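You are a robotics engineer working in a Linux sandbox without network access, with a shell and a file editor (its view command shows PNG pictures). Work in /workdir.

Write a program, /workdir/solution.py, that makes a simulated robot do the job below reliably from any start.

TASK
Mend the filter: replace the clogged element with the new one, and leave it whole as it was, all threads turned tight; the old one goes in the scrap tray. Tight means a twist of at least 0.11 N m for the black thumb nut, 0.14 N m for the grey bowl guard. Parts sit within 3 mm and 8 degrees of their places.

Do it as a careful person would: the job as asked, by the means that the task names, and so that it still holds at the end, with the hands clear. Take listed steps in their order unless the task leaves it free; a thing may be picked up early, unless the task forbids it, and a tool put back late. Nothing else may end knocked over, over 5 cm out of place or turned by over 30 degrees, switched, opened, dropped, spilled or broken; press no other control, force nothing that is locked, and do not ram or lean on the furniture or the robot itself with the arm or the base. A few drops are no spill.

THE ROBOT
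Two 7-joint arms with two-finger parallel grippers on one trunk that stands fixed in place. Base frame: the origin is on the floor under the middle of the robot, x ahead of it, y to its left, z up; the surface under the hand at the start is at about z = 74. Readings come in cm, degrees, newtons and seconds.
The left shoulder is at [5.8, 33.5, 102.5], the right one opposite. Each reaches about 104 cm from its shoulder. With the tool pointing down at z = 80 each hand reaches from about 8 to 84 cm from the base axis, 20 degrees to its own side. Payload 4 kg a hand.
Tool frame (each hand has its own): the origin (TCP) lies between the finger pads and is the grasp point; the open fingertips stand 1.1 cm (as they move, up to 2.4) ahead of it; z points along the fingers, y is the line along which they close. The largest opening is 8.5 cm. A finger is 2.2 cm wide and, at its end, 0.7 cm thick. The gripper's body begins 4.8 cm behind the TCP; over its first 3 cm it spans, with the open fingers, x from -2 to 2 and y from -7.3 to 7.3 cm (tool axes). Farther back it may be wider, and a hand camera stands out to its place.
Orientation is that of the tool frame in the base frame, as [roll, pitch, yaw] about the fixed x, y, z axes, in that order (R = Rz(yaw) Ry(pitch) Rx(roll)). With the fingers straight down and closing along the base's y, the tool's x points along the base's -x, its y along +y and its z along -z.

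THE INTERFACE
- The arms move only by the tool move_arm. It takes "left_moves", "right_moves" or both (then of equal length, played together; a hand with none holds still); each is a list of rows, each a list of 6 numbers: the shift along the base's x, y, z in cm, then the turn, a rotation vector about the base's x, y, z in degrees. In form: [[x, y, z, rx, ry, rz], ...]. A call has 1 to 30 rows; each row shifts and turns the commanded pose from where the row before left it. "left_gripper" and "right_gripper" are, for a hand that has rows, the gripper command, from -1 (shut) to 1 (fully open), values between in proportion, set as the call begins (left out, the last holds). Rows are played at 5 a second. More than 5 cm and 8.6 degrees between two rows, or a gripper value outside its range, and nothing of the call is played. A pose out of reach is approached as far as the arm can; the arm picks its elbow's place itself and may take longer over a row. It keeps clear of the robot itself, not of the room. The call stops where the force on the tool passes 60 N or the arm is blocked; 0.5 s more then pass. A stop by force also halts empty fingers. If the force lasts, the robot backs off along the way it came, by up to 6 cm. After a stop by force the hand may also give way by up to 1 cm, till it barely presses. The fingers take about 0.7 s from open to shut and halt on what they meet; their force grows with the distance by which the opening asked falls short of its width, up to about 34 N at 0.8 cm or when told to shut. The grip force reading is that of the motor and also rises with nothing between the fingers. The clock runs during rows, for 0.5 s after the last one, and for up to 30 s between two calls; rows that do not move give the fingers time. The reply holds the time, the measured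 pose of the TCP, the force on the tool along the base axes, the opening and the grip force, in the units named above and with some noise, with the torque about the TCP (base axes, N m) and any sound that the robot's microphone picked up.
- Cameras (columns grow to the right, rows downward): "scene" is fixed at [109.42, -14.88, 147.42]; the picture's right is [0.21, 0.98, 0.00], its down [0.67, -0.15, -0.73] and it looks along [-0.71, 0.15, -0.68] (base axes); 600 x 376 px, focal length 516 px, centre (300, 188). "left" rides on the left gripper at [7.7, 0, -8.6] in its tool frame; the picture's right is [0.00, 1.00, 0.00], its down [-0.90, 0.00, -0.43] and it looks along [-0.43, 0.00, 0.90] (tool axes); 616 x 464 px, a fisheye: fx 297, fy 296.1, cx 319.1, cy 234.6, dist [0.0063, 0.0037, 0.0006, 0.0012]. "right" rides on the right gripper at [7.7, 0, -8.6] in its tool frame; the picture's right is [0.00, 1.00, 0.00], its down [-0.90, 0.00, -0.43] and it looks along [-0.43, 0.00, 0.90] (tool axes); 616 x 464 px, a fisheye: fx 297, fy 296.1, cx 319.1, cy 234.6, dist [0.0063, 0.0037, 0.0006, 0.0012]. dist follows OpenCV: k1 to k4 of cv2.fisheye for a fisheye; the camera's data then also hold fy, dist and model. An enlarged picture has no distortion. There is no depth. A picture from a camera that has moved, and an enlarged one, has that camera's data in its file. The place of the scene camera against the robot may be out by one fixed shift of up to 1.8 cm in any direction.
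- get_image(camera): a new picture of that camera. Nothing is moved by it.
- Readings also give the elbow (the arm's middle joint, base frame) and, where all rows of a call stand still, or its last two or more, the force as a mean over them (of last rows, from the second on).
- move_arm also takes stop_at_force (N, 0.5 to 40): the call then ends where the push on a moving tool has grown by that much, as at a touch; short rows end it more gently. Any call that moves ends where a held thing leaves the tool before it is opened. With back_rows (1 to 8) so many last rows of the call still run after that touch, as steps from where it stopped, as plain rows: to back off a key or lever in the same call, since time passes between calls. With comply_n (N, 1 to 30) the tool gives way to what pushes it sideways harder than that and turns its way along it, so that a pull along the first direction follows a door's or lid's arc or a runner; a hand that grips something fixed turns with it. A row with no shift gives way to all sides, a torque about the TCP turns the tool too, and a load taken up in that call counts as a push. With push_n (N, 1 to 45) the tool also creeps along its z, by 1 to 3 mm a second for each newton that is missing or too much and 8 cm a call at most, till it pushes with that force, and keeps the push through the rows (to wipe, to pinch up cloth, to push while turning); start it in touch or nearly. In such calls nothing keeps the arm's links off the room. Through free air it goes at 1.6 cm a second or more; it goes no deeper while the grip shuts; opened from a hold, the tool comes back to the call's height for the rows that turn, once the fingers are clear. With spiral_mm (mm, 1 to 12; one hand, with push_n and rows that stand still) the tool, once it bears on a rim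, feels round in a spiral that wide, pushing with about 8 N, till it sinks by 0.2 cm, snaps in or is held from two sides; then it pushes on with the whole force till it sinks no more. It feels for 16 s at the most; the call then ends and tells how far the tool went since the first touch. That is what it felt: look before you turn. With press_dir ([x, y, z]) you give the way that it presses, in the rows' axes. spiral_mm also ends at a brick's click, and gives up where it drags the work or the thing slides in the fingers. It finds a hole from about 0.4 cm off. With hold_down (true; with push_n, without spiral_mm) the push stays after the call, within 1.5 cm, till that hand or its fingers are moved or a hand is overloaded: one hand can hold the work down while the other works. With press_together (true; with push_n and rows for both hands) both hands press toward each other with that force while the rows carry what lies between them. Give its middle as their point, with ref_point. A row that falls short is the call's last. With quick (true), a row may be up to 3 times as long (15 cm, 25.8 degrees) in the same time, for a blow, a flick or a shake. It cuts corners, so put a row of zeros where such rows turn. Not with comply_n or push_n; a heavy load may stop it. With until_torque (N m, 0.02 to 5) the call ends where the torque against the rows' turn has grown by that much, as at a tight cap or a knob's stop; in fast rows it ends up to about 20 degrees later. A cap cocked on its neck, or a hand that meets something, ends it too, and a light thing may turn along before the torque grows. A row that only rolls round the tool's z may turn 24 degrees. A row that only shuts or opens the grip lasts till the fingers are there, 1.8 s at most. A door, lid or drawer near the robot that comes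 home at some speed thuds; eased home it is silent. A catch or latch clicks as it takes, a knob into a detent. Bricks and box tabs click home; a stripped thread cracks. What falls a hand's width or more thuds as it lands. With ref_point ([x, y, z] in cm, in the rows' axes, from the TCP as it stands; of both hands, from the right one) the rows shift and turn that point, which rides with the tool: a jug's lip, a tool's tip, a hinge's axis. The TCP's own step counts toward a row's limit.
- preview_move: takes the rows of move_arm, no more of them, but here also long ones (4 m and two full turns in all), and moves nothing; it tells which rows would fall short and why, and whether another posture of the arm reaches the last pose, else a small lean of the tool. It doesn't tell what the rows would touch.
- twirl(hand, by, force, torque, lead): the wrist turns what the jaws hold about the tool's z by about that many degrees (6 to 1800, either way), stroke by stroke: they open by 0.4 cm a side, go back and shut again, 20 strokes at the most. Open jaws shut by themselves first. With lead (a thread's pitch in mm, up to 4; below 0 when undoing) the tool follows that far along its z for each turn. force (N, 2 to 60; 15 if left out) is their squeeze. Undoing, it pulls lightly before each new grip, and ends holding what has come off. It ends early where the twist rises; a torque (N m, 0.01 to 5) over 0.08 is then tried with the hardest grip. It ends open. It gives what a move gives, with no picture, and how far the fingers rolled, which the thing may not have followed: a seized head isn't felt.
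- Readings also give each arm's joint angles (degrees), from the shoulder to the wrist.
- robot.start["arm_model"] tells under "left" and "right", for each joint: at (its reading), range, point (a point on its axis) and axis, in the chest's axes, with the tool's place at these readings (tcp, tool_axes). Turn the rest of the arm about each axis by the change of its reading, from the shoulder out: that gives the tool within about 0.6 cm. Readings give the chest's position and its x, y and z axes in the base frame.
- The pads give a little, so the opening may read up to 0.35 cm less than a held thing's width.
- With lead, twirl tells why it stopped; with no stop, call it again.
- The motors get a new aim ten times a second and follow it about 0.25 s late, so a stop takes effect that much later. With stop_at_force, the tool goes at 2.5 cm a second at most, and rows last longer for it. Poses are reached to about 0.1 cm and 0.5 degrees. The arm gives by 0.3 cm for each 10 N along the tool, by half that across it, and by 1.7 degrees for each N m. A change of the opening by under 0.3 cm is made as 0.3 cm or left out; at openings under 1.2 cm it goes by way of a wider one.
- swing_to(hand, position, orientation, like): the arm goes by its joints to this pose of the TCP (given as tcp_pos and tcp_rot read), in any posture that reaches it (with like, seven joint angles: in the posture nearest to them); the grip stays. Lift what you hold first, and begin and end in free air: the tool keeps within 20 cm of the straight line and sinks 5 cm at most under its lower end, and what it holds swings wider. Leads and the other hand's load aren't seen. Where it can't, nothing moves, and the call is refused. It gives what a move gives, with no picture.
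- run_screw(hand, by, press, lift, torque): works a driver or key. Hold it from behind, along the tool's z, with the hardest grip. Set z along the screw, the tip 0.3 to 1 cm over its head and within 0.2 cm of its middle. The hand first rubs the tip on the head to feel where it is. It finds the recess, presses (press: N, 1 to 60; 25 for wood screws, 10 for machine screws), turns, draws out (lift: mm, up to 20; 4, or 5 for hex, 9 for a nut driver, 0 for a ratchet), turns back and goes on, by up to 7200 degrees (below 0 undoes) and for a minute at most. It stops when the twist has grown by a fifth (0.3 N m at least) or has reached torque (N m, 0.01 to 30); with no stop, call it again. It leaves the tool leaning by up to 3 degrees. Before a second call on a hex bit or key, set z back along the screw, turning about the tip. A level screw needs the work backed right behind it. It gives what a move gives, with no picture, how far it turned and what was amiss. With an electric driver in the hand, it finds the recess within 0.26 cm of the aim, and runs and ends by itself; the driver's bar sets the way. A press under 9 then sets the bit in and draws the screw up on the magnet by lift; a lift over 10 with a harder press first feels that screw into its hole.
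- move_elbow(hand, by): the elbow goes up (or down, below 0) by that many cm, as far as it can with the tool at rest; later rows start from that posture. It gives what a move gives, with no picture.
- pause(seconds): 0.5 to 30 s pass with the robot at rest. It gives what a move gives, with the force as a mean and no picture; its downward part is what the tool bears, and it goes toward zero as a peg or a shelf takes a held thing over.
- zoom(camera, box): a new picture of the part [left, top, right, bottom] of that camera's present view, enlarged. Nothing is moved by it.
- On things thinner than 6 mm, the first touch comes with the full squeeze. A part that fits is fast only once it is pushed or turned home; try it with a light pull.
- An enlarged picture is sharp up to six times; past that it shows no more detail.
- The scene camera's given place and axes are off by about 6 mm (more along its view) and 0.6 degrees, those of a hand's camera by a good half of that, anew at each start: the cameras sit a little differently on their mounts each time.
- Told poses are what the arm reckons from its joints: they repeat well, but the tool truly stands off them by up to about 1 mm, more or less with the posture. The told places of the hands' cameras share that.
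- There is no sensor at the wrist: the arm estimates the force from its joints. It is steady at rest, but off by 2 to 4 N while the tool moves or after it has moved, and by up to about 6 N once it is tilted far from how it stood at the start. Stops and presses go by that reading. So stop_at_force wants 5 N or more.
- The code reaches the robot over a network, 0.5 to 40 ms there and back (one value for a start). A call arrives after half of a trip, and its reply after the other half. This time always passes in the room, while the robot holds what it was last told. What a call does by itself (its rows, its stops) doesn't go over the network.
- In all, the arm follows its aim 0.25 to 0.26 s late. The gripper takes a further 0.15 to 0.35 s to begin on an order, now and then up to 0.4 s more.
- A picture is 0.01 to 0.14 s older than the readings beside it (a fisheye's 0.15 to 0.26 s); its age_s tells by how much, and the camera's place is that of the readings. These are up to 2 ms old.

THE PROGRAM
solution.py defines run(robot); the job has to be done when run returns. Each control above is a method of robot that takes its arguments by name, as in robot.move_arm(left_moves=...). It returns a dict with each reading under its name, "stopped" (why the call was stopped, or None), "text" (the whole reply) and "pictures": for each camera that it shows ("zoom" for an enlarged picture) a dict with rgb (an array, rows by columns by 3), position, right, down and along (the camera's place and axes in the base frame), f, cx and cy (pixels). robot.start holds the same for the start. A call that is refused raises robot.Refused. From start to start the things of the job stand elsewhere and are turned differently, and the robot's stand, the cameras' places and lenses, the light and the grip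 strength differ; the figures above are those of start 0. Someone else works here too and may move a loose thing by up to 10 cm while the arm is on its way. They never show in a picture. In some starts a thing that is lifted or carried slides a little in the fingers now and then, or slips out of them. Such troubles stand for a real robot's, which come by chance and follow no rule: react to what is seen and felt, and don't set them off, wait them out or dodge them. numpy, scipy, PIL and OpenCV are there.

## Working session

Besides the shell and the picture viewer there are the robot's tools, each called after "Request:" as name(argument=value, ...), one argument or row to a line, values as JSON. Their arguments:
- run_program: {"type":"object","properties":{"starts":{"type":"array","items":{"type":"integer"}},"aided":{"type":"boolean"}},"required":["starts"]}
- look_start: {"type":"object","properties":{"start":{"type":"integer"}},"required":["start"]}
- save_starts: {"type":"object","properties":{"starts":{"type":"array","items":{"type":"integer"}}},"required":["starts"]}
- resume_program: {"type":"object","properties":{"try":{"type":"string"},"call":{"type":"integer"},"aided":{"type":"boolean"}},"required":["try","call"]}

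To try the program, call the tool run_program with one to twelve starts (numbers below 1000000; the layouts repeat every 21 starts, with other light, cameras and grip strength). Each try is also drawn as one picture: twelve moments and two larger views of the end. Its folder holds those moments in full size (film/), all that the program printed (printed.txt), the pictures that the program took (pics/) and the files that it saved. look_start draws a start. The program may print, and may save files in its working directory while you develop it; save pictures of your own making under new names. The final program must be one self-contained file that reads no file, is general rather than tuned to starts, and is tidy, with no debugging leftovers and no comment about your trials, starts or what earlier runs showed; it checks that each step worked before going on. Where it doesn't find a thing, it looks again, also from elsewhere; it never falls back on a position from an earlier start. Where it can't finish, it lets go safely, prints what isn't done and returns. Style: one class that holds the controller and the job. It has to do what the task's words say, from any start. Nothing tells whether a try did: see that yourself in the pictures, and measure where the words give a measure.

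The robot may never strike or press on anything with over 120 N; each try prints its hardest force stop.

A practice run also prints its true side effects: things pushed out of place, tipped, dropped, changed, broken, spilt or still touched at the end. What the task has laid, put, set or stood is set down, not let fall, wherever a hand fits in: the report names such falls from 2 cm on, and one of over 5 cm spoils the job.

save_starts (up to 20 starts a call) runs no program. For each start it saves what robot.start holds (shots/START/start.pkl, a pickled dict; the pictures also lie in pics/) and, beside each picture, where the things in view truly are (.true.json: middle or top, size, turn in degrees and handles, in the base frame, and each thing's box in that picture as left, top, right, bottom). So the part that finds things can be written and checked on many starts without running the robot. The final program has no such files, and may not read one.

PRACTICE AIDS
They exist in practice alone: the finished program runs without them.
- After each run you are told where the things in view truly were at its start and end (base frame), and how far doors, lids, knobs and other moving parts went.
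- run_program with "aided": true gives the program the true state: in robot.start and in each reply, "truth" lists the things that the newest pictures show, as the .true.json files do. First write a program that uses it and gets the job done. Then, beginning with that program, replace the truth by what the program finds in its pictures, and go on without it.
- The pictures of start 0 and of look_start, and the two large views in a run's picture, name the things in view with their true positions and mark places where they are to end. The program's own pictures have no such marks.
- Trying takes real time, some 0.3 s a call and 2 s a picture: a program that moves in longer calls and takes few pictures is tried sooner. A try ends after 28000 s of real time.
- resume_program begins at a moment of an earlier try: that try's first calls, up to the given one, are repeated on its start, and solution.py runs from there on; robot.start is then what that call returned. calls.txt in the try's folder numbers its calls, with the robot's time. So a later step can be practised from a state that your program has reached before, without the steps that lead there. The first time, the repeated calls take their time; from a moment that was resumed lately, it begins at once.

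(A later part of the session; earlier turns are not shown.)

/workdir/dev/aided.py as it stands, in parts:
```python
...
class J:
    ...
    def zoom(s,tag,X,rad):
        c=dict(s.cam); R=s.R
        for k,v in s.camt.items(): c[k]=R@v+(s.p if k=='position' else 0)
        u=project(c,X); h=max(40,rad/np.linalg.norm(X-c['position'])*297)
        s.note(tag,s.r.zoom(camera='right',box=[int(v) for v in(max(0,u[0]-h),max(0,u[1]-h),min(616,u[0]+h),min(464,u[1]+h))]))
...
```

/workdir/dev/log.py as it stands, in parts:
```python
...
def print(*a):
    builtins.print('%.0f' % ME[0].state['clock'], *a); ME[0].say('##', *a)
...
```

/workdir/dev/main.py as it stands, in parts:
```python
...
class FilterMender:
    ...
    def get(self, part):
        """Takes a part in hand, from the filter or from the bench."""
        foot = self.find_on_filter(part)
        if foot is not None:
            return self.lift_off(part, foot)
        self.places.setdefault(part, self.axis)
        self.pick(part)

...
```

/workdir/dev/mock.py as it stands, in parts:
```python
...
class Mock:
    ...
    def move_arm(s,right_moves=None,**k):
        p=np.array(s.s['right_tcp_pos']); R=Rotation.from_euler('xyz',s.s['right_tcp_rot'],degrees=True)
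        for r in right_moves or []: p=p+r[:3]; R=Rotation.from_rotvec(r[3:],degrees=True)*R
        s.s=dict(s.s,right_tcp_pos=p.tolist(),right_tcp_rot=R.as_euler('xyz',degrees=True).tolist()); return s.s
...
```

View /workdir/runs/045_start168/film.png

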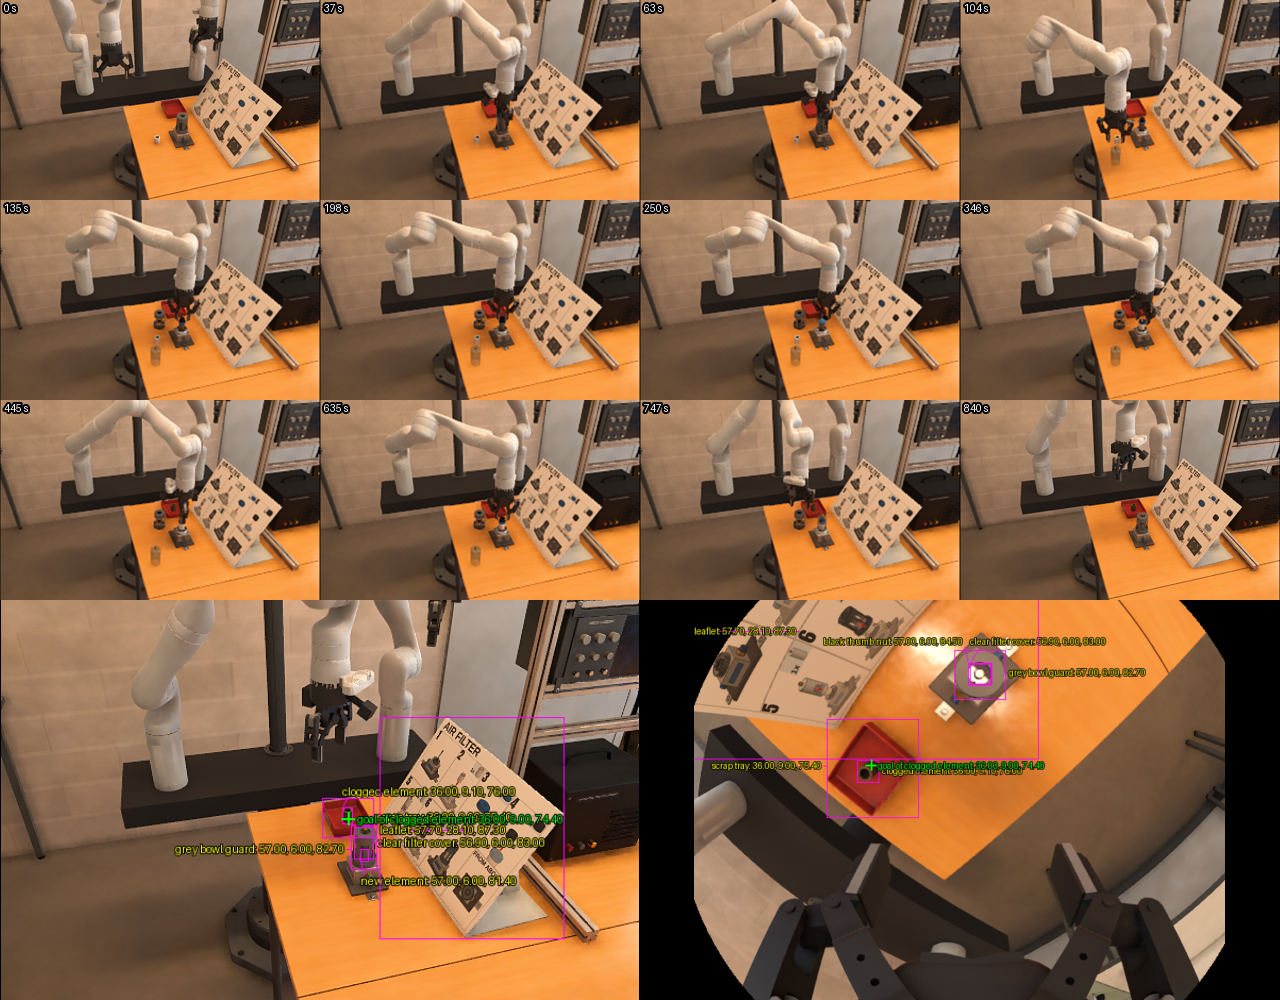

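View /workdir/runs/045_start164/film.png

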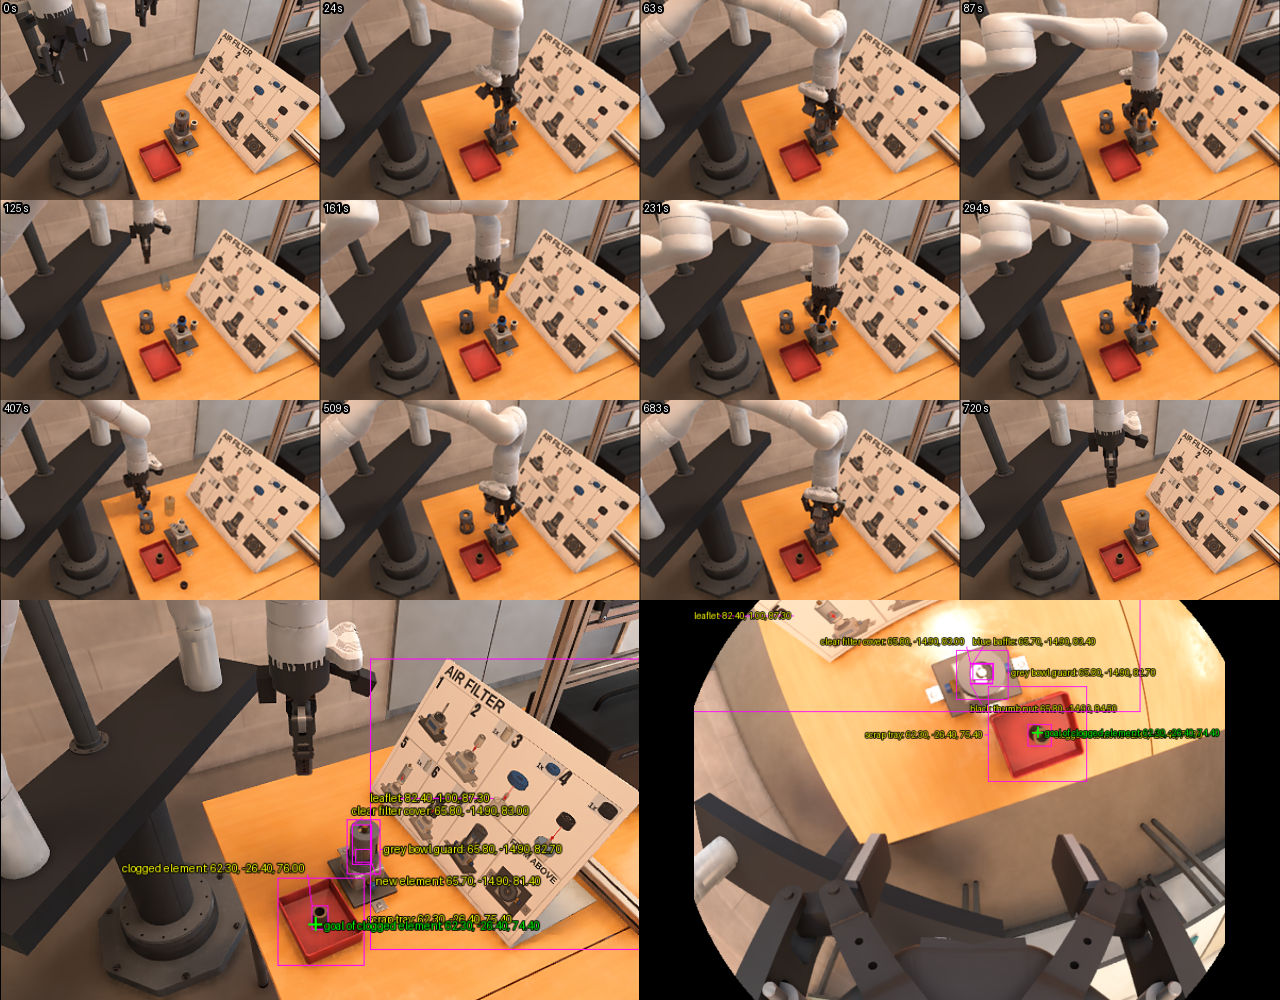

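Request:
run_program(
  starts=[172,173,174,175,176,177,178,179,180,181,182,183],
)

```text
start 172: the program ran to its end; ended at 605 s after 372 calls; force stops 0; side effects: none; picture: runs/046_start172/film.png
truly, at the start (base frame, cm): new element middle [64.2, -13.3, 75.6], turned -10.0 degrees; clear filter cover middle [58.7, -0.7, 83.0], turned -45.0 degrees; grey bowl guard middle [58.7, -0.7, 82.7], turned -45.0 degrees; clogged element middle [58.7, -0.7, 81.4], turned -45.0 degrees; scrap tray top [46.0, 16.3, 74.4], turned -45.0 degrees; scrap tray middle [46.0, 16.3, 75.4], turned -45.0 degrees; leaflet middle [72.9, 16.1, 87.3], turned -47.0 degrees
truly, at the end (base frame, cm): new element middle [58.7, -0.7, 81.4], turned -10.0 degrees; clear filter cover middle [58.7, -0.7, 83.0], turned -43.0 degrees; black thumb nut middle [58.7, -0.7, 84.5], turned -42.0 degrees; grey bowl guard middle [58.7, -0.7, 82.7], turned -27.0 degrees; clogged element middle [46.0, 16.2, 76.0], turned -9.0 degrees; scrap tray top [46.0, 16.3, 74.4], turned -45.0 degrees; scrap tray middle [46.0, 16.3, 75.4], turned -45.0 degrees; leaflet middle [72.9, 16.1, 87.3], turned -47.0 degrees
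Done: the new element is in, the threads are tight, the old element is in the tray.

start 173: the program ran to its end; ended at 624 s after 383 calls; force stops 0; side effects: none; picture: runs/046_start173/film.png
truly, at the start (base frame, cm): new element middle [65.5, -23.0, 75.6], turned -77.0 degrees; clear filter cover middle [65.8, -7.8, 83.0], turned -45.0 degrees; grey bowl guard middle [65.8, -7.8, 82.7], turned -45.0 degrees; clogged element middle [65.8, -7.8, 81.4], turned -45.0 degrees; scrap tray top [53.0, 9.2, 74.4], turned -45.0 degrees; scrap tray middle [53.0, 9.2, 75.4], turned -45.0 degrees
truly, at the end (base frame, cm): new element middle [65.8, -7.8, 81.4], turned -77.0 degrees; blue baffle middle [65.7, -7.8, 83.4], turned -78.0 degrees; clear filter cover middle [65.8, -7.8, 83.0], turned -41.0 degrees; black thumb nut middle [65.8, -7.8, 84.5], turned -61.0 degrees; grey bowl guard middle [65.8, -7.8, 82.7], turned -27.0 degrees; clogged element middle [52.9, 9.3, 76.0], turned -61.0 degrees; scrap tray top [53.0, 9.2, 74.4], turned -45.0 degrees; scrap tray middle [53.0, 9.2, 75.4], turned -45.0 degrees; leaflet middle [82.1, 9.6, 87.3], turned -42.0 degrees
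Done: the new element is in, the threads are tight, the old element is in the tray.

start 174: the program ran to its end; ended at 616 s after 381 calls; force stops 0; side effects: none; picture: runs/046_start174/film.png
truly, at the start (base frame, cm): new element middle [75.6, -6.5, 75.6], turned 138.0 degrees; clear filter cover middle [62.2, -4.3, 83.0], turned -45.0 degrees; grey bowl guard middle [62.2, -4.3, 82.7], turned -45.0 degrees; clogged element middle [62.2, -4.3, 81.4], turned -45.0 degrees; scrap tray top [60.0, -17.3, 74.4], turned 63.0 degrees; scrap tray middle [60.0, -17.3, 75.4], turned 63.0 degrees
truly, at the end (base frame, cm): new element middle [62.2, -4.3, 81.4], turned 138.0 degrees; clear filter cover middle [62.2, -4.2, 83.0], turned -39.0 degrees; black thumb nut middle [62.2, -4.3, 84.5], turned -33.0 degrees; grey bowl guard middle [62.2, -4.3, 82.7], turned -24.0 degrees; clogged element middle [60.0, -17.2, 76.0], turned -44.0 degrees; scrap tray top [60.0, -17.3, 74.4], turned 63.0 degrees; scrap tray middle [60.0, -17.3, 75.4], turned 63.0 degrees; leaflet middle [79.8, 8.9, 87.3], turned -45.0 degrees
Trying to fit the bowl guard: it is no longer where it was seen.
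Done: the new element is in, the threads are tight, the old element is in the tray.

start 175: the program ran to its end; ended at 679 s after 398 calls; force stops 0; side effects: none; picture: runs/046_start175/film.png
truly, at the start (base frame, cm): new element middle [84.7, -9.5, 75.6], turned 119.0 degrees; clear filter cover middle [65.8, -0.7, 83.0], turned -45.0 degrees; grey bowl guard middle [65.8, -0.7, 82.7], turned -45.0 degrees; clogged element middle [65.8, -0.7, 81.4], turned -45.0 degrees; scrap tray top [53.0, 16.3, 74.4], turned -45.0 degrees; scrap tray middle [53.0, 16.3, 75.4], turned -45.0 degrees
truly, at the end (base frame, cm): new element middle [65.8, -0.7, 81.4], turned 120.0 degrees; blue baffle middle [65.7, -0.8, 83.4], turned -42.0 degrees; clear filter cover middle [65.8, -0.7, 83.0], turned -44.0 degrees; black thumb nut middle [65.8, -0.7, 84.5], turned -63.0 degrees; grey bowl guard middle [65.8, -0.7, 82.7], turned -31.0 degrees; clogged element middle [53.0, 16.1, 76.0], turned -90.0 degrees; scrap tray top [53.0, 16.3, 74.4], turned -45.0 degrees; scrap tray middle [53.0, 16.3, 75.4], turned -45.0 degrees; leaflet middle [82.2, 13.5, 87.3], turned -46.0 degrees
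Trying to take off the bowl guard: it slipped out of the fingers.
Done: the new element is in, the threads are tight, the old element is in the tray.

start 176: the program ran to its end; ended at 789 s after 497 calls; force stops 0; side effects: none; picture: runs/046_start176/film.png
truly, at the start (base frame, cm): new element middle [76.0, -9.7, 75.6], turned -39.0 degrees; clear filter cover middle [65.8, -7.8, 83.0], turned -45.0 degrees; grey bowl guard middle [65.8, -7.8, 82.7], turned -45.0 degrees; clogged element middle [65.8, -7.8, 81.4], turned -45.0 degrees; scrap tray top [53.0, 9.2, 74.4], turned -45.0 degrees; scrap tray middle [53.0, 9.2, 75.4], turned -45.0 degrees
truly, at the end (base frame, cm): new element middle [65.8, -7.8, 81.4], turned -146.0 degrees; blue baffle middle [65.7, -7.8, 83.4], turned -38.0 degrees; clear filter cover middle [65.7, -7.8, 83.0], turned -44.0 degrees; black thumb nut middle [65.8, -7.8, 84.5], turned -51.0 degrees; grey bowl guard middle [65.8, -7.8, 82.7], turned -27.0 degrees; clogged element middle [53.0, 9.1, 76.0], turned -88.0 degrees; scrap tray top [53.0, 9.2, 74.4], turned -45.0 degrees; scrap tray middle [53.0, 9.2, 75.4], turned -45.0 degrees; leaflet middle [80.6, 12.4, 87.3], turned -44.0 degrees
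Trying to fit the new element: it slipped out of the fingers.
Trying to fit the new element: the hand does not get to its place.
Trying to fit the baffle: it is no longer where it was seen.
Done: the new element is in, the threads are tight, the old element is in the tray.

start 177: the program ran to its end; ended at 655 s after 418 calls; force stops 0; side effects: none; picture: runs/046_start177/film.png
truly, at the start (base frame, cm): new element middle [65.4, -7.2, 75.6], turned -145.0 degrees; clear filter cover middle [62.0, 1.0, 83.0], turned 0.0 degrees; grey bowl guard middle [62.0, 1.0, 82.7], turned 0.0 degrees; clogged element middle [62.0, 1.0, 81.4], turned 0.0 degrees; scrap tray top [41.0, 4.0, 74.4], turned 0.0 degrees; leaflet middle [59.1, 21.2, 87.3], turned 0.0 degrees; scrap tray middle [41.0, 4.0, 75.4], turned 0.0 degrees; black transformer middle [59.7, 55.1, 85.6], turned 90.0 degrees
truly, at the end (base frame, cm): new element middle [62.0, 1.1, 81.4], turned -146.0 degrees; blue baffle middle [62.1, 1.0, 83.4], turned 0.0 degrees; clear filter cover middle [61.9, 1.0, 83.0], turned 3.0 degrees; black thumb nut middle [62.0, 1.0, 84.5], turned 6.0 degrees; grey bowl guard middle [62.0, 1.0, 82.7], turned 13.0 degrees; clogged element middle [40.7, 4.1, 76.0], turned -55.0 degrees; scrap tray top [41.0, 4.0, 74.4], turned 0.0 degrees; scrap tray middle [41.0, 4.0, 75.4], turned 0.0 degrees; leaflet middle [59.1, 21.2, 87.3], turned 0.0 degrees
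Trying to fit the baffle: it slipped out of the fingers.
Trying to fit the baffle: it slipped out of the fingers.
Done: the new element is in, the threads are tight, the old element is in the tray.

start 178: the program ran to its end; ended at 607 s after 384 calls; force stops 0; side effects: none; picture: runs/046_start178/film.png
truly, at the start (base frame, cm): new element middle [61.5, 2.4, 75.6], turned 45.0 degrees; blue baffle middle [57.0, -4.0, 83.4], turned 0.0 degrees; clear filter cover middle [57.0, -4.0, 83.0], turned 0.0 degrees; grey bowl guard middle [57.0, -4.0, 82.7], turned 0.0 degrees; clogged element middle [57.0, -4.0, 81.4], turned 0.0 degrees; scrap tray top [36.0, -1.0, 74.4], turned 0.0 degrees; leaflet middle [54.4, 20.0, 87.3], turned -2.0 degrees; scrap tray middle [36.0, -1.0, 75.4], turned 0.0 degrees
truly, at the end (base frame, cm): new element middle [57.0, -3.9, 81.4], turned 45.0 degrees; blue baffle middle [57.0, -4.0, 83.4], turned -9.0 degrees; clear filter cover middle [56.9, -4.0, 83.0], turned -3.0 degrees; black thumb nut middle [57.0, -4.0, 84.5], turned 18.0 degrees; grey bowl guard middle [57.0, -4.0, 82.7], turned 18.0 degrees; clogged element middle [36.0, -1.0, 76.0], turned -14.0 degrees; scrap tray top [36.0, -1.0, 74.4], turned 0.0 degrees; scrap tray middle [36.0, -1.0, 75.4], turned 0.0 degrees; leaflet middle [54.4, 20.0, 87.3], turned -2.0 degrees
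Done: the new element is in, the threads are tight, the old element is in the tray.

start 179: the program ran to its end; ended at 613 s after 378 calls; force stops 0; side effects: none; picture: runs/046_start179/film.png
truly, at the start (base frame, cm): new element middle [68.5, -13.3, 75.6], turned -72.0 degrees; clear filter cover middle [62.2, -4.3, 83.0], turned -45.0 degrees; grey bowl guard middle [62.2, -4.3, 82.7], turned -45.0 degrees; clogged element middle [62.2, -4.3, 81.4], turned -45.0 degrees; scrap tray top [49.5, 12.7, 74.4], turned -45.0 degrees; scrap tray middle [49.5, 12.7, 75.4], turned -45.0 degrees; leaflet middle [74.3, 15.5, 87.3], turned -49.0 degrees
truly, at the end (base frame, cm): new element middle [62.3, -4.3, 81.4], turned -72.0 degrees; blue baffle middle [62.3, -4.3, 83.4], turned -56.0 degrees; clear filter cover middle [62.3, -4.2, 83.0], turned -45.0 degrees; black thumb nut middle [62.2, -4.3, 84.5], turned -33.0 degrees; grey bowl guard middle [62.2, -4.3, 82.7], turned -26.0 degrees; clogged element middle [49.3, 12.9, 76.0], turned -100.0 degrees; scrap tray top [49.5, 12.7, 74.4], turned -45.0 degrees; scrap tray middle [49.5, 12.7, 75.4], turned -45.0 degrees; leaflet middle [74.3, 15.5, 87.3], turned -49.0 degrees
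Done: the new element is in, the threads are tight, the old element is in the tray.

start 180: the program ran to its end; ended at 614 s after 371 calls; force stops 0; side effects: none; picture: runs/046_start180/film.png
truly, at the start (base frame, cm): new element middle [51.1, -3.8, 75.6], turned -9.0 degrees; blue baffle middle [62.2, 2.8, 83.4], turned -45.0 degrees; clear filter cover middle [62.2, 2.8, 83.0], turned -45.0 degrees; grey bowl guard middle [62.2, 2.8, 82.7], turned -45.0 degrees; clogged element middle [62.2, 2.8, 81.4], turned -45.0 degrees; scrap tray top [49.5, 19.8, 74.4], turned -45.0 degrees; scrap tray middle [49.5, 19.8, 75.4], turned -45.0 degrees; leaflet middle [73.9, 21.2, 87.3], turned -40.0 degrees
truly, at the end (base frame, cm): new element middle [62.3, 2.8, 81.4], turned -9.0 degrees; blue baffle middle [62.3, 2.8, 83.4], turned -47.0 degrees; clear filter cover middle [62.2, 2.8, 83.0], turned -53.0 degrees; black thumb nut middle [62.2, 2.8, 84.5], turned -31.0 degrees; grey bowl guard middle [62.2, 2.8, 82.7], turned -29.0 degrees; clogged element middle [49.4, 19.9, 76.0], turned -7.0 degrees; scrap tray top [49.5, 19.8, 74.4], turned -45.0 degrees; scrap tray middle [49.5, 19.8, 75.4], turned -45.0 degrees; leaflet middle [73.9, 21.2, 87.3], turned -40.0 degrees
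Done: the new element is in, the threads are tight, the old element is in the tray.

start 181: the program ran to its end; ended at 590 s after 352 calls; force stops 0; side effects: none; picture: runs/046_start181/film.png
truly, at the start (base frame, cm): new element middle [76.4, -21.2, 75.6], turned 169.0 degrees; clear filter cover middle [65.8, -7.8, 83.0], turned -45.0 degrees; grey bowl guard middle [65.8, -7.8, 82.7], turned -45.0 degrees; clogged element middle [65.8, -7.8, 81.4], turned -45.0 degrees; scrap tray top [53.0, 9.2, 74.4], turned -45.0 degrees; scrap tray middle [53.0, 9.2, 75.4], turned -45.0 degrees
truly, at the end (base frame, cm): new element middle [65.8, -7.8, 81.4], turned 169.0 degrees; clear filter cover middle [65.8, -7.7, 83.0], turned -44.0 degrees; black thumb nut middle [65.8, -7.8, 84.5], turned -48.0 degrees; grey bowl guard middle [65.8, -7.8, 82.7], turned -51.0 degrees; clogged element middle [52.9, 9.4, 76.0], turned -98.0 degrees; scrap tray top [53.0, 9.2, 74.4], turned -45.0 degrees; leaflet middle [81.4, 4.2, 87.3], turned -46.0 degrees; scrap tray middle [53.0, 9.2, 75.4], turned -45.0 degrees
Done: the new element is in, the threads are tight, the old element is in the tray.

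start 182: the program ran to its end; ended at 623 s after 376 calls; force stops 0; side effects: none; picture: runs/046_start182/film.png
truly, at the start (base frame, cm): new element middle [78.0, -13.7, 75.6], turned -35.0 degrees; clear filter cover middle [65.8, -0.7, 83.0], turned -45.0 degrees; grey bowl guard middle [65.8, -0.7, 82.7], turned -45.0 degrees; clogged element middle [65.8, -0.7, 81.4], turned -45.0 degrees; scrap tray top [53.0, 16.3, 74.4], turned -45.0 degrees; scrap tray middle [53.0, 16.3, 75.4], turned -45.0 degrees
truly, at the end (base frame, cm): new element middle [65.7, -0.6, 81.4], turned -34.0 degrees; blue baffle middle [65.7, -0.8, 83.4], turned -57.0 degrees; clear filter cover middle [65.7, -0.7, 83.0], turned -44.0 degrees; black thumb nut middle [65.8, -0.7, 84.5], turned -62.0 degrees; grey bowl guard middle [65.8, -0.7, 82.7], turned -27.0 degrees; clogged element middle [52.9, 16.3, 76.0], turned -75.0 degrees; scrap tray top [53.0, 16.3, 74.4], turned -45.0 degrees; scrap tray middle [53.0, 16.3, 75.4], turned -45.0 degrees; leaflet middle [83.6, 14.2, 87.3], turned -50.0 degrees
Done: the new element is in, the threads are tight, the old element is in the tray.

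start 183: the program ran to its end; ended at 629 s after 378 calls; force stops 0; side effects: none; picture: runs/046_start183/film.png
truly, at the start (base frame, cm): new element middle [72.4, -5.7, 75.6], turned -169.0 degrees; clear filter cover middle [62.2, 2.8, 83.0], turned -45.0 degrees; grey bowl guard middle [62.2, 2.8, 82.7], turned -45.0 degrees; clogged element middle [62.2, 2.8, 81.4], turned -45.0 degrees; scrap tray top [49.5, 19.8, 74.4], turned -45.0 degrees; scrap tray middle [49.5, 19.8, 75.4], turned -45.0 degrees
truly, at the end (base frame, cm): new element middle [62.3, 2.9, 81.4], turned -169.0 degrees; blue baffle middle [62.3, 2.8, 83.4], turned -34.0 degrees; clear filter cover middle [62.2, 2.8, 83.0], turned -45.0 degrees; black thumb nut middle [62.2, 2.8, 84.5], turned -44.0 degrees; grey bowl guard middle [62.2, 2.8, 82.7], turned -27.0 degrees; clogged element middle [49.6, 19.8, 76.0], turned -8.0 degrees; scrap tray top [49.5, 19.8, 74.4], turned -45.0 degrees; scrap tray middle [49.5, 19.8, 75.4], turned -45.0 degrees; leaflet middle [80.4, 17.1, 87.3], turned -44.0 degrees
Done: the new element is in, the threads are tight, the old element is in the tray.
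```

```bash
cd /workdir; ls runs/046_start181; tail -32 runs/046_start181/calls.txt | cut -c1-260; echo; tail -32 runs/045_start160/calls.txt | cut -c1-260
```

```text
calls.txt
film
film.png
pics
printed.txt
solution.py
321 521.0 s move_arm
322 523.5 s move_arm
323 524.5 s move_arm
324 525.1 s move_arm
325 525.9 s move_arm
326 528.4 s move_arm
327 532.2 s move_arm
328 534.0 s move_arm
329 537.9 s move_arm
330 538.6 s move_arm
331 540.2 s move_arm
332 544.0 s move_arm
333 545.6 s move_arm
334 549.4 s move_arm
335 551.2 s move_arm
336 555.0 s move_arm
337 556.5 s move_arm
338 560.3 s move_arm
339 561.0 s move_arm
340 562.7 s move_arm
341 563.4 s move_arm
342 564.1 s move_arm
343 564.8 s move_arm
344 579.9 s twirl
345 580.6 s move_arm
346 582.2 s move_arm
347 583.8 s move_arm
348 585.1 s move_arm
349 586.6 s move_arm
350 586.6 s zoom
351 587.8 s move_arm
352 589.5 s move_arm

346 551.7 s move_arm
347 552.6 s move_arm
348 556.4 s move_arm
349 557.1 s move_arm
350 557.8 s move_arm
351 558.5 s move_arm
352 560.2 s move_arm
353 564.0 s move_arm
354 565.1 s move_arm
355 569.0 s move_arm
356 570.6 s move_arm
357 574.4 s move_arm
358 575.5 s move_arm
359 579.4 s move_arm
360 580.1 s move_arm
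361 580.8 s move_arm
362 581.5 s move_arm
363 583.2 s move_arm
364 583.9 s move_arm
365 584.7 s move_arm
366 585.4 s move_arm
367 600.2 s twirl
368 600.9 s move_arm
369 601.6 s move_arm
370 602.3 s move_arm
371 603.8 s move_arm
372 604.9 s move_arm
373 606.2 s move_arm
374 607.7 s move_arm
375 607.7 s zoom
376 609.2 s move_arm
377 610.9 s move_arm
```

View /workdir/runs/046_start176/film.png

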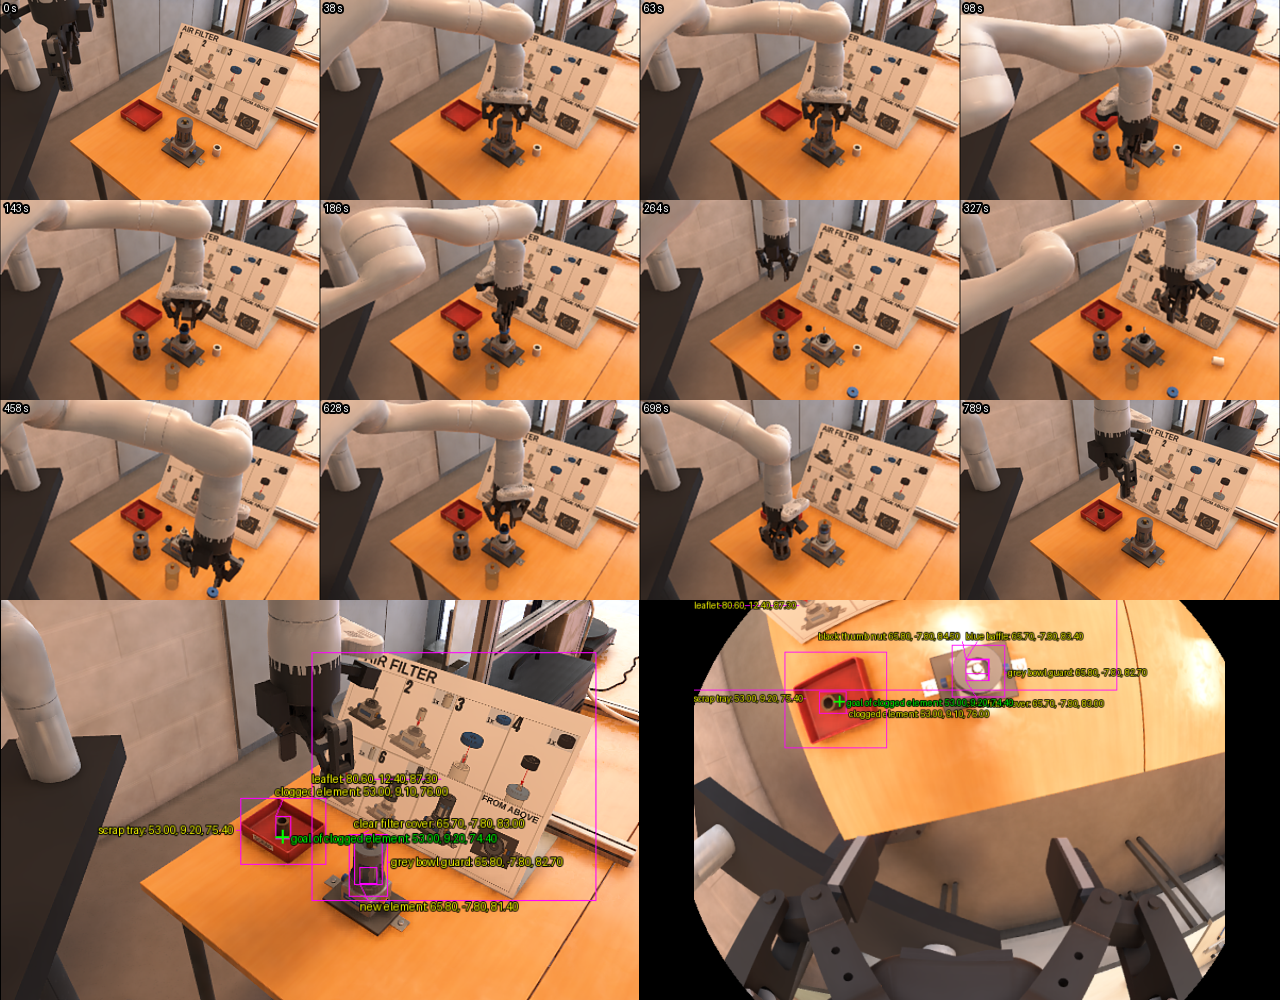

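View /workdir/runs/046_start181/film.png

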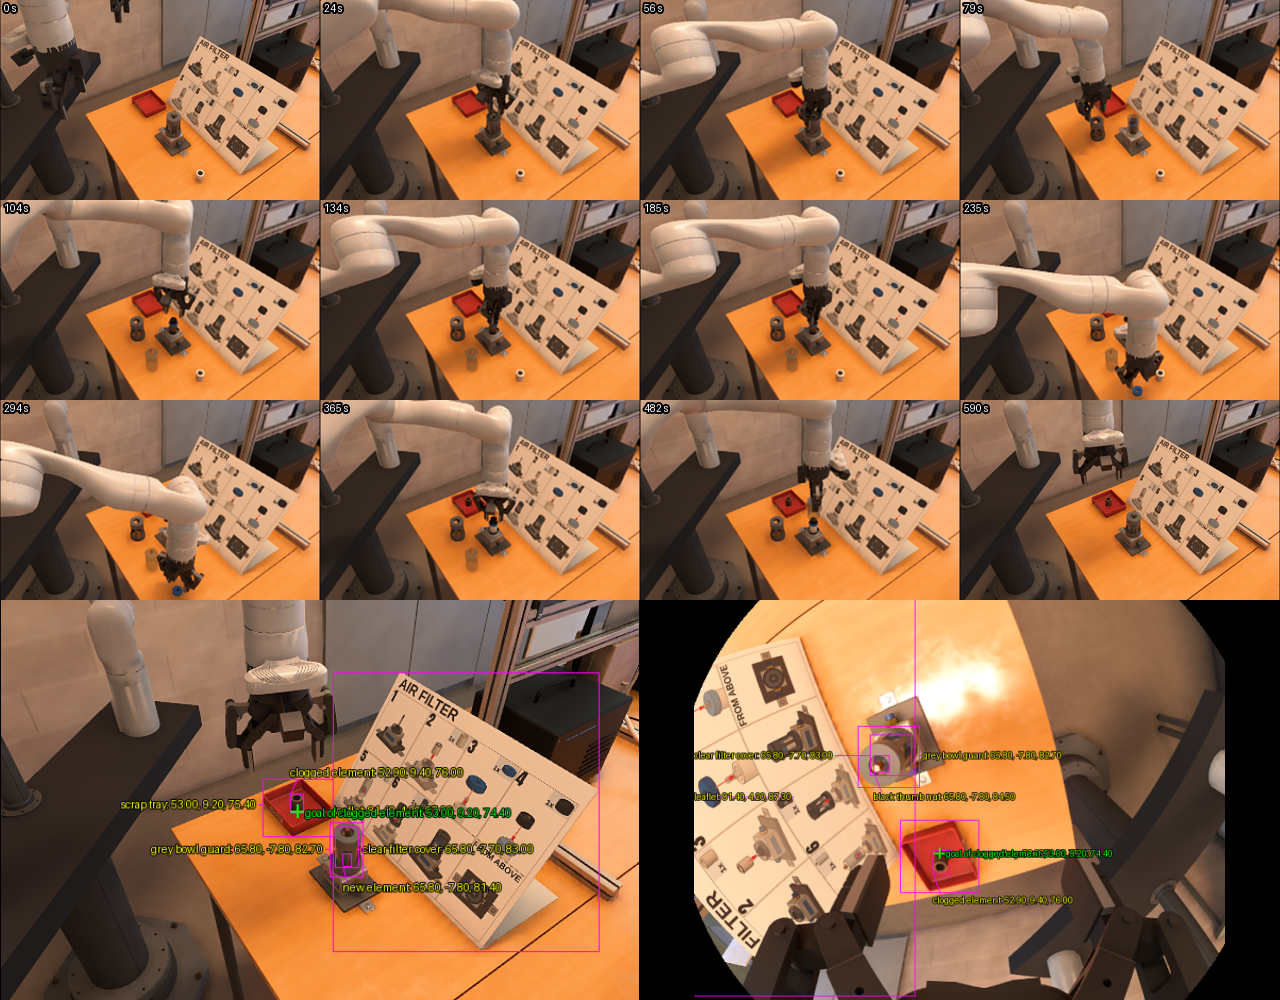

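```bash
cd /workdir; cat > solution.py <<'EOF'
def run(robot):
    def truth(tag, s):
        r = robot.zoom(camera='right', box=[200, 150, 440, 390])
        print(tag, [(t['yaw'], t['centre']) for t in r.get('truth') or [] if 'guard' in t['name']],
              s['right_tcp_pos'], s['right_tcp_rot'], s['right_wrist_torque'], s['right_grip_width'], s['right_finger_force'], s.get('stopped'))
    s = robot.start; truth('before twirl', s)
    s = robot.twirl(hand='right', by=360, force=30, torque=0.24, lead=2.0); print(s['text'][-500:]); truth('after twirl', s)
    g = (4.76 - 2.0 / 4.76) / 4.25 - 1
    s = robot.move_arm(right_moves=[[0] * 6], right_gripper=g); truth('pinched', s)
    s = robot.move_arm(right_moves=[[0, 0, 0, 0, 0, -22.5]] * 2); print(s['text'][-300:]); truth('nipped', s)
    s = robot.move_arm(right_moves=[[0] * 6], right_gripper=0.6); truth('open', s)
EOF
```

```text
(no output)
```

Request:
resume_program(
  try="046_start181",
  call=343,
  aided=true,
)

```text
start 181: the program ran to its end; ended at 585 s after 9 calls; force stops 0; side effects: none; picture: runs/047_start181/film.png
truly, at the start (base frame, cm): new element middle [76.4, -21.2, 75.6], turned 169.0 degrees; clear filter cover middle [65.8, -7.8, 83.0], turned -45.0 degrees; grey bowl guard middle [65.8, -7.8, 82.7], turned -45.0 degrees; clogged element middle [65.8, -7.8, 81.4], turned -45.0 degrees; scrap tray top [53.0, 9.2, 74.4], turned -45.0 degrees; scrap tray middle [53.0, 9.2, 75.4], turned -45.0 degrees
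truly, at the end (base frame, cm): new element middle [65.8, -7.8, 81.4], turned 169.0 degrees; blue baffle middle [65.7, -7.7, 83.4], turned -40.0 degrees; clear filter cover middle [65.8, -7.7, 83.0], turned -44.0 degrees; black thumb nut middle [65.8, -7.8, 84.5], turned -48.0 degrees; grey bowl guard middle [65.8, -7.8, 82.7], turned -51.0 degrees; clogged element middle [52.9, 9.4, 76.0], turned -98.0 degrees; scrap tray top [53.0, 9.2, 74.4], turned -45.0 degrees; leaflet middle [81.4, 4.2, 87.3], turned -46.0 degrees; scrap tray middle [53.0, 9.2, 75.4], turned -45.0 degrees
before twirl [(23.0, [65.8, -7.8, 82.7])] [65.78, -7.74, 85.66] [179.9, 0.1, 63.9] [-0.16, 0.08, -0.12] 5.96 0.0 None
.75, -7.79, 85.65]
right_tcp_rot: [179.9, 0.1, -22.7]
right_force: [0.2, 1.4, 0.3]
right_mean force: [0.4, 1.52, 0.28]
right_wrist_torque: [-0.31, 0.05, 0.03]
right_grip_width: 7.08
right_finger_force: 0.0
right_joint angles: [31.5, 56.9, 23.3, 51.9, -20.1, 74.5, -35.4]
right_elbow: [36.52, -15.01, 125.3]
chest position: [0.0, -0.01, 102.49]
chest axes: [[1.0, 0.0, 0.0], [0.0, 1.0, 0.0], [0.0, 0.0, 1.0]]
fingers rolled: 70.0
strokes: 3
stopped: the twist at the wrist rose to the torque asked for
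after twirl [(-49.0, [65.8, -7.8, 82.7])] [65.75, -7.79, 85.65] [179.9, 0.1, -22.7] [-0.31, 0.05, 0.03] 7.08 0.0 the twist at the wrist rose to the torque asked for
pinched [(-49.0, [65.8, -7.8, 82.7])] [65.75, -7.79, 85.65] [179.9, 0.1, -22.7] [-0.3, 0.07, 0.04] 4.76 10.9 None
_finger_force: 13.2
right_joint angles: [41.9, 62.9, 55.3, 53.0, -47.6, 82.6, -67.6]
right_elbow: [34.6, -8.52, 121.21]
right joints allow a turn about the tool's z of: [110.0, -270.0]
chest position: [-0.01, -0.0, 102.49]
chest axes: [[1.0, 0.0, 0.0001], [0.0, 1.0, -0.0001], [-0.0001, 0.0001, 1.0]]
nipped [(-51.0, [65.8, -7.8, 82.7])] [65.7, -7.71, 85.7] [180.0, 0.1, -67.2] [0.03, 0.03, -0.06] 4.76 13.2 None
open [(-51.0, [65.8, -7.8, 82.7])] [65.7, -7.78, 85.63] [179.9, 0.0, -67.5] [-0.32, 0.06, 0.01] 6.8 0.0 None
```

```bash
cd /workdir; cp dev/final_045.py solution.py; md5sum solution.py
```

```text
f41fb03fd58c9cf5848f2490fb8a6a33  solution.py
```

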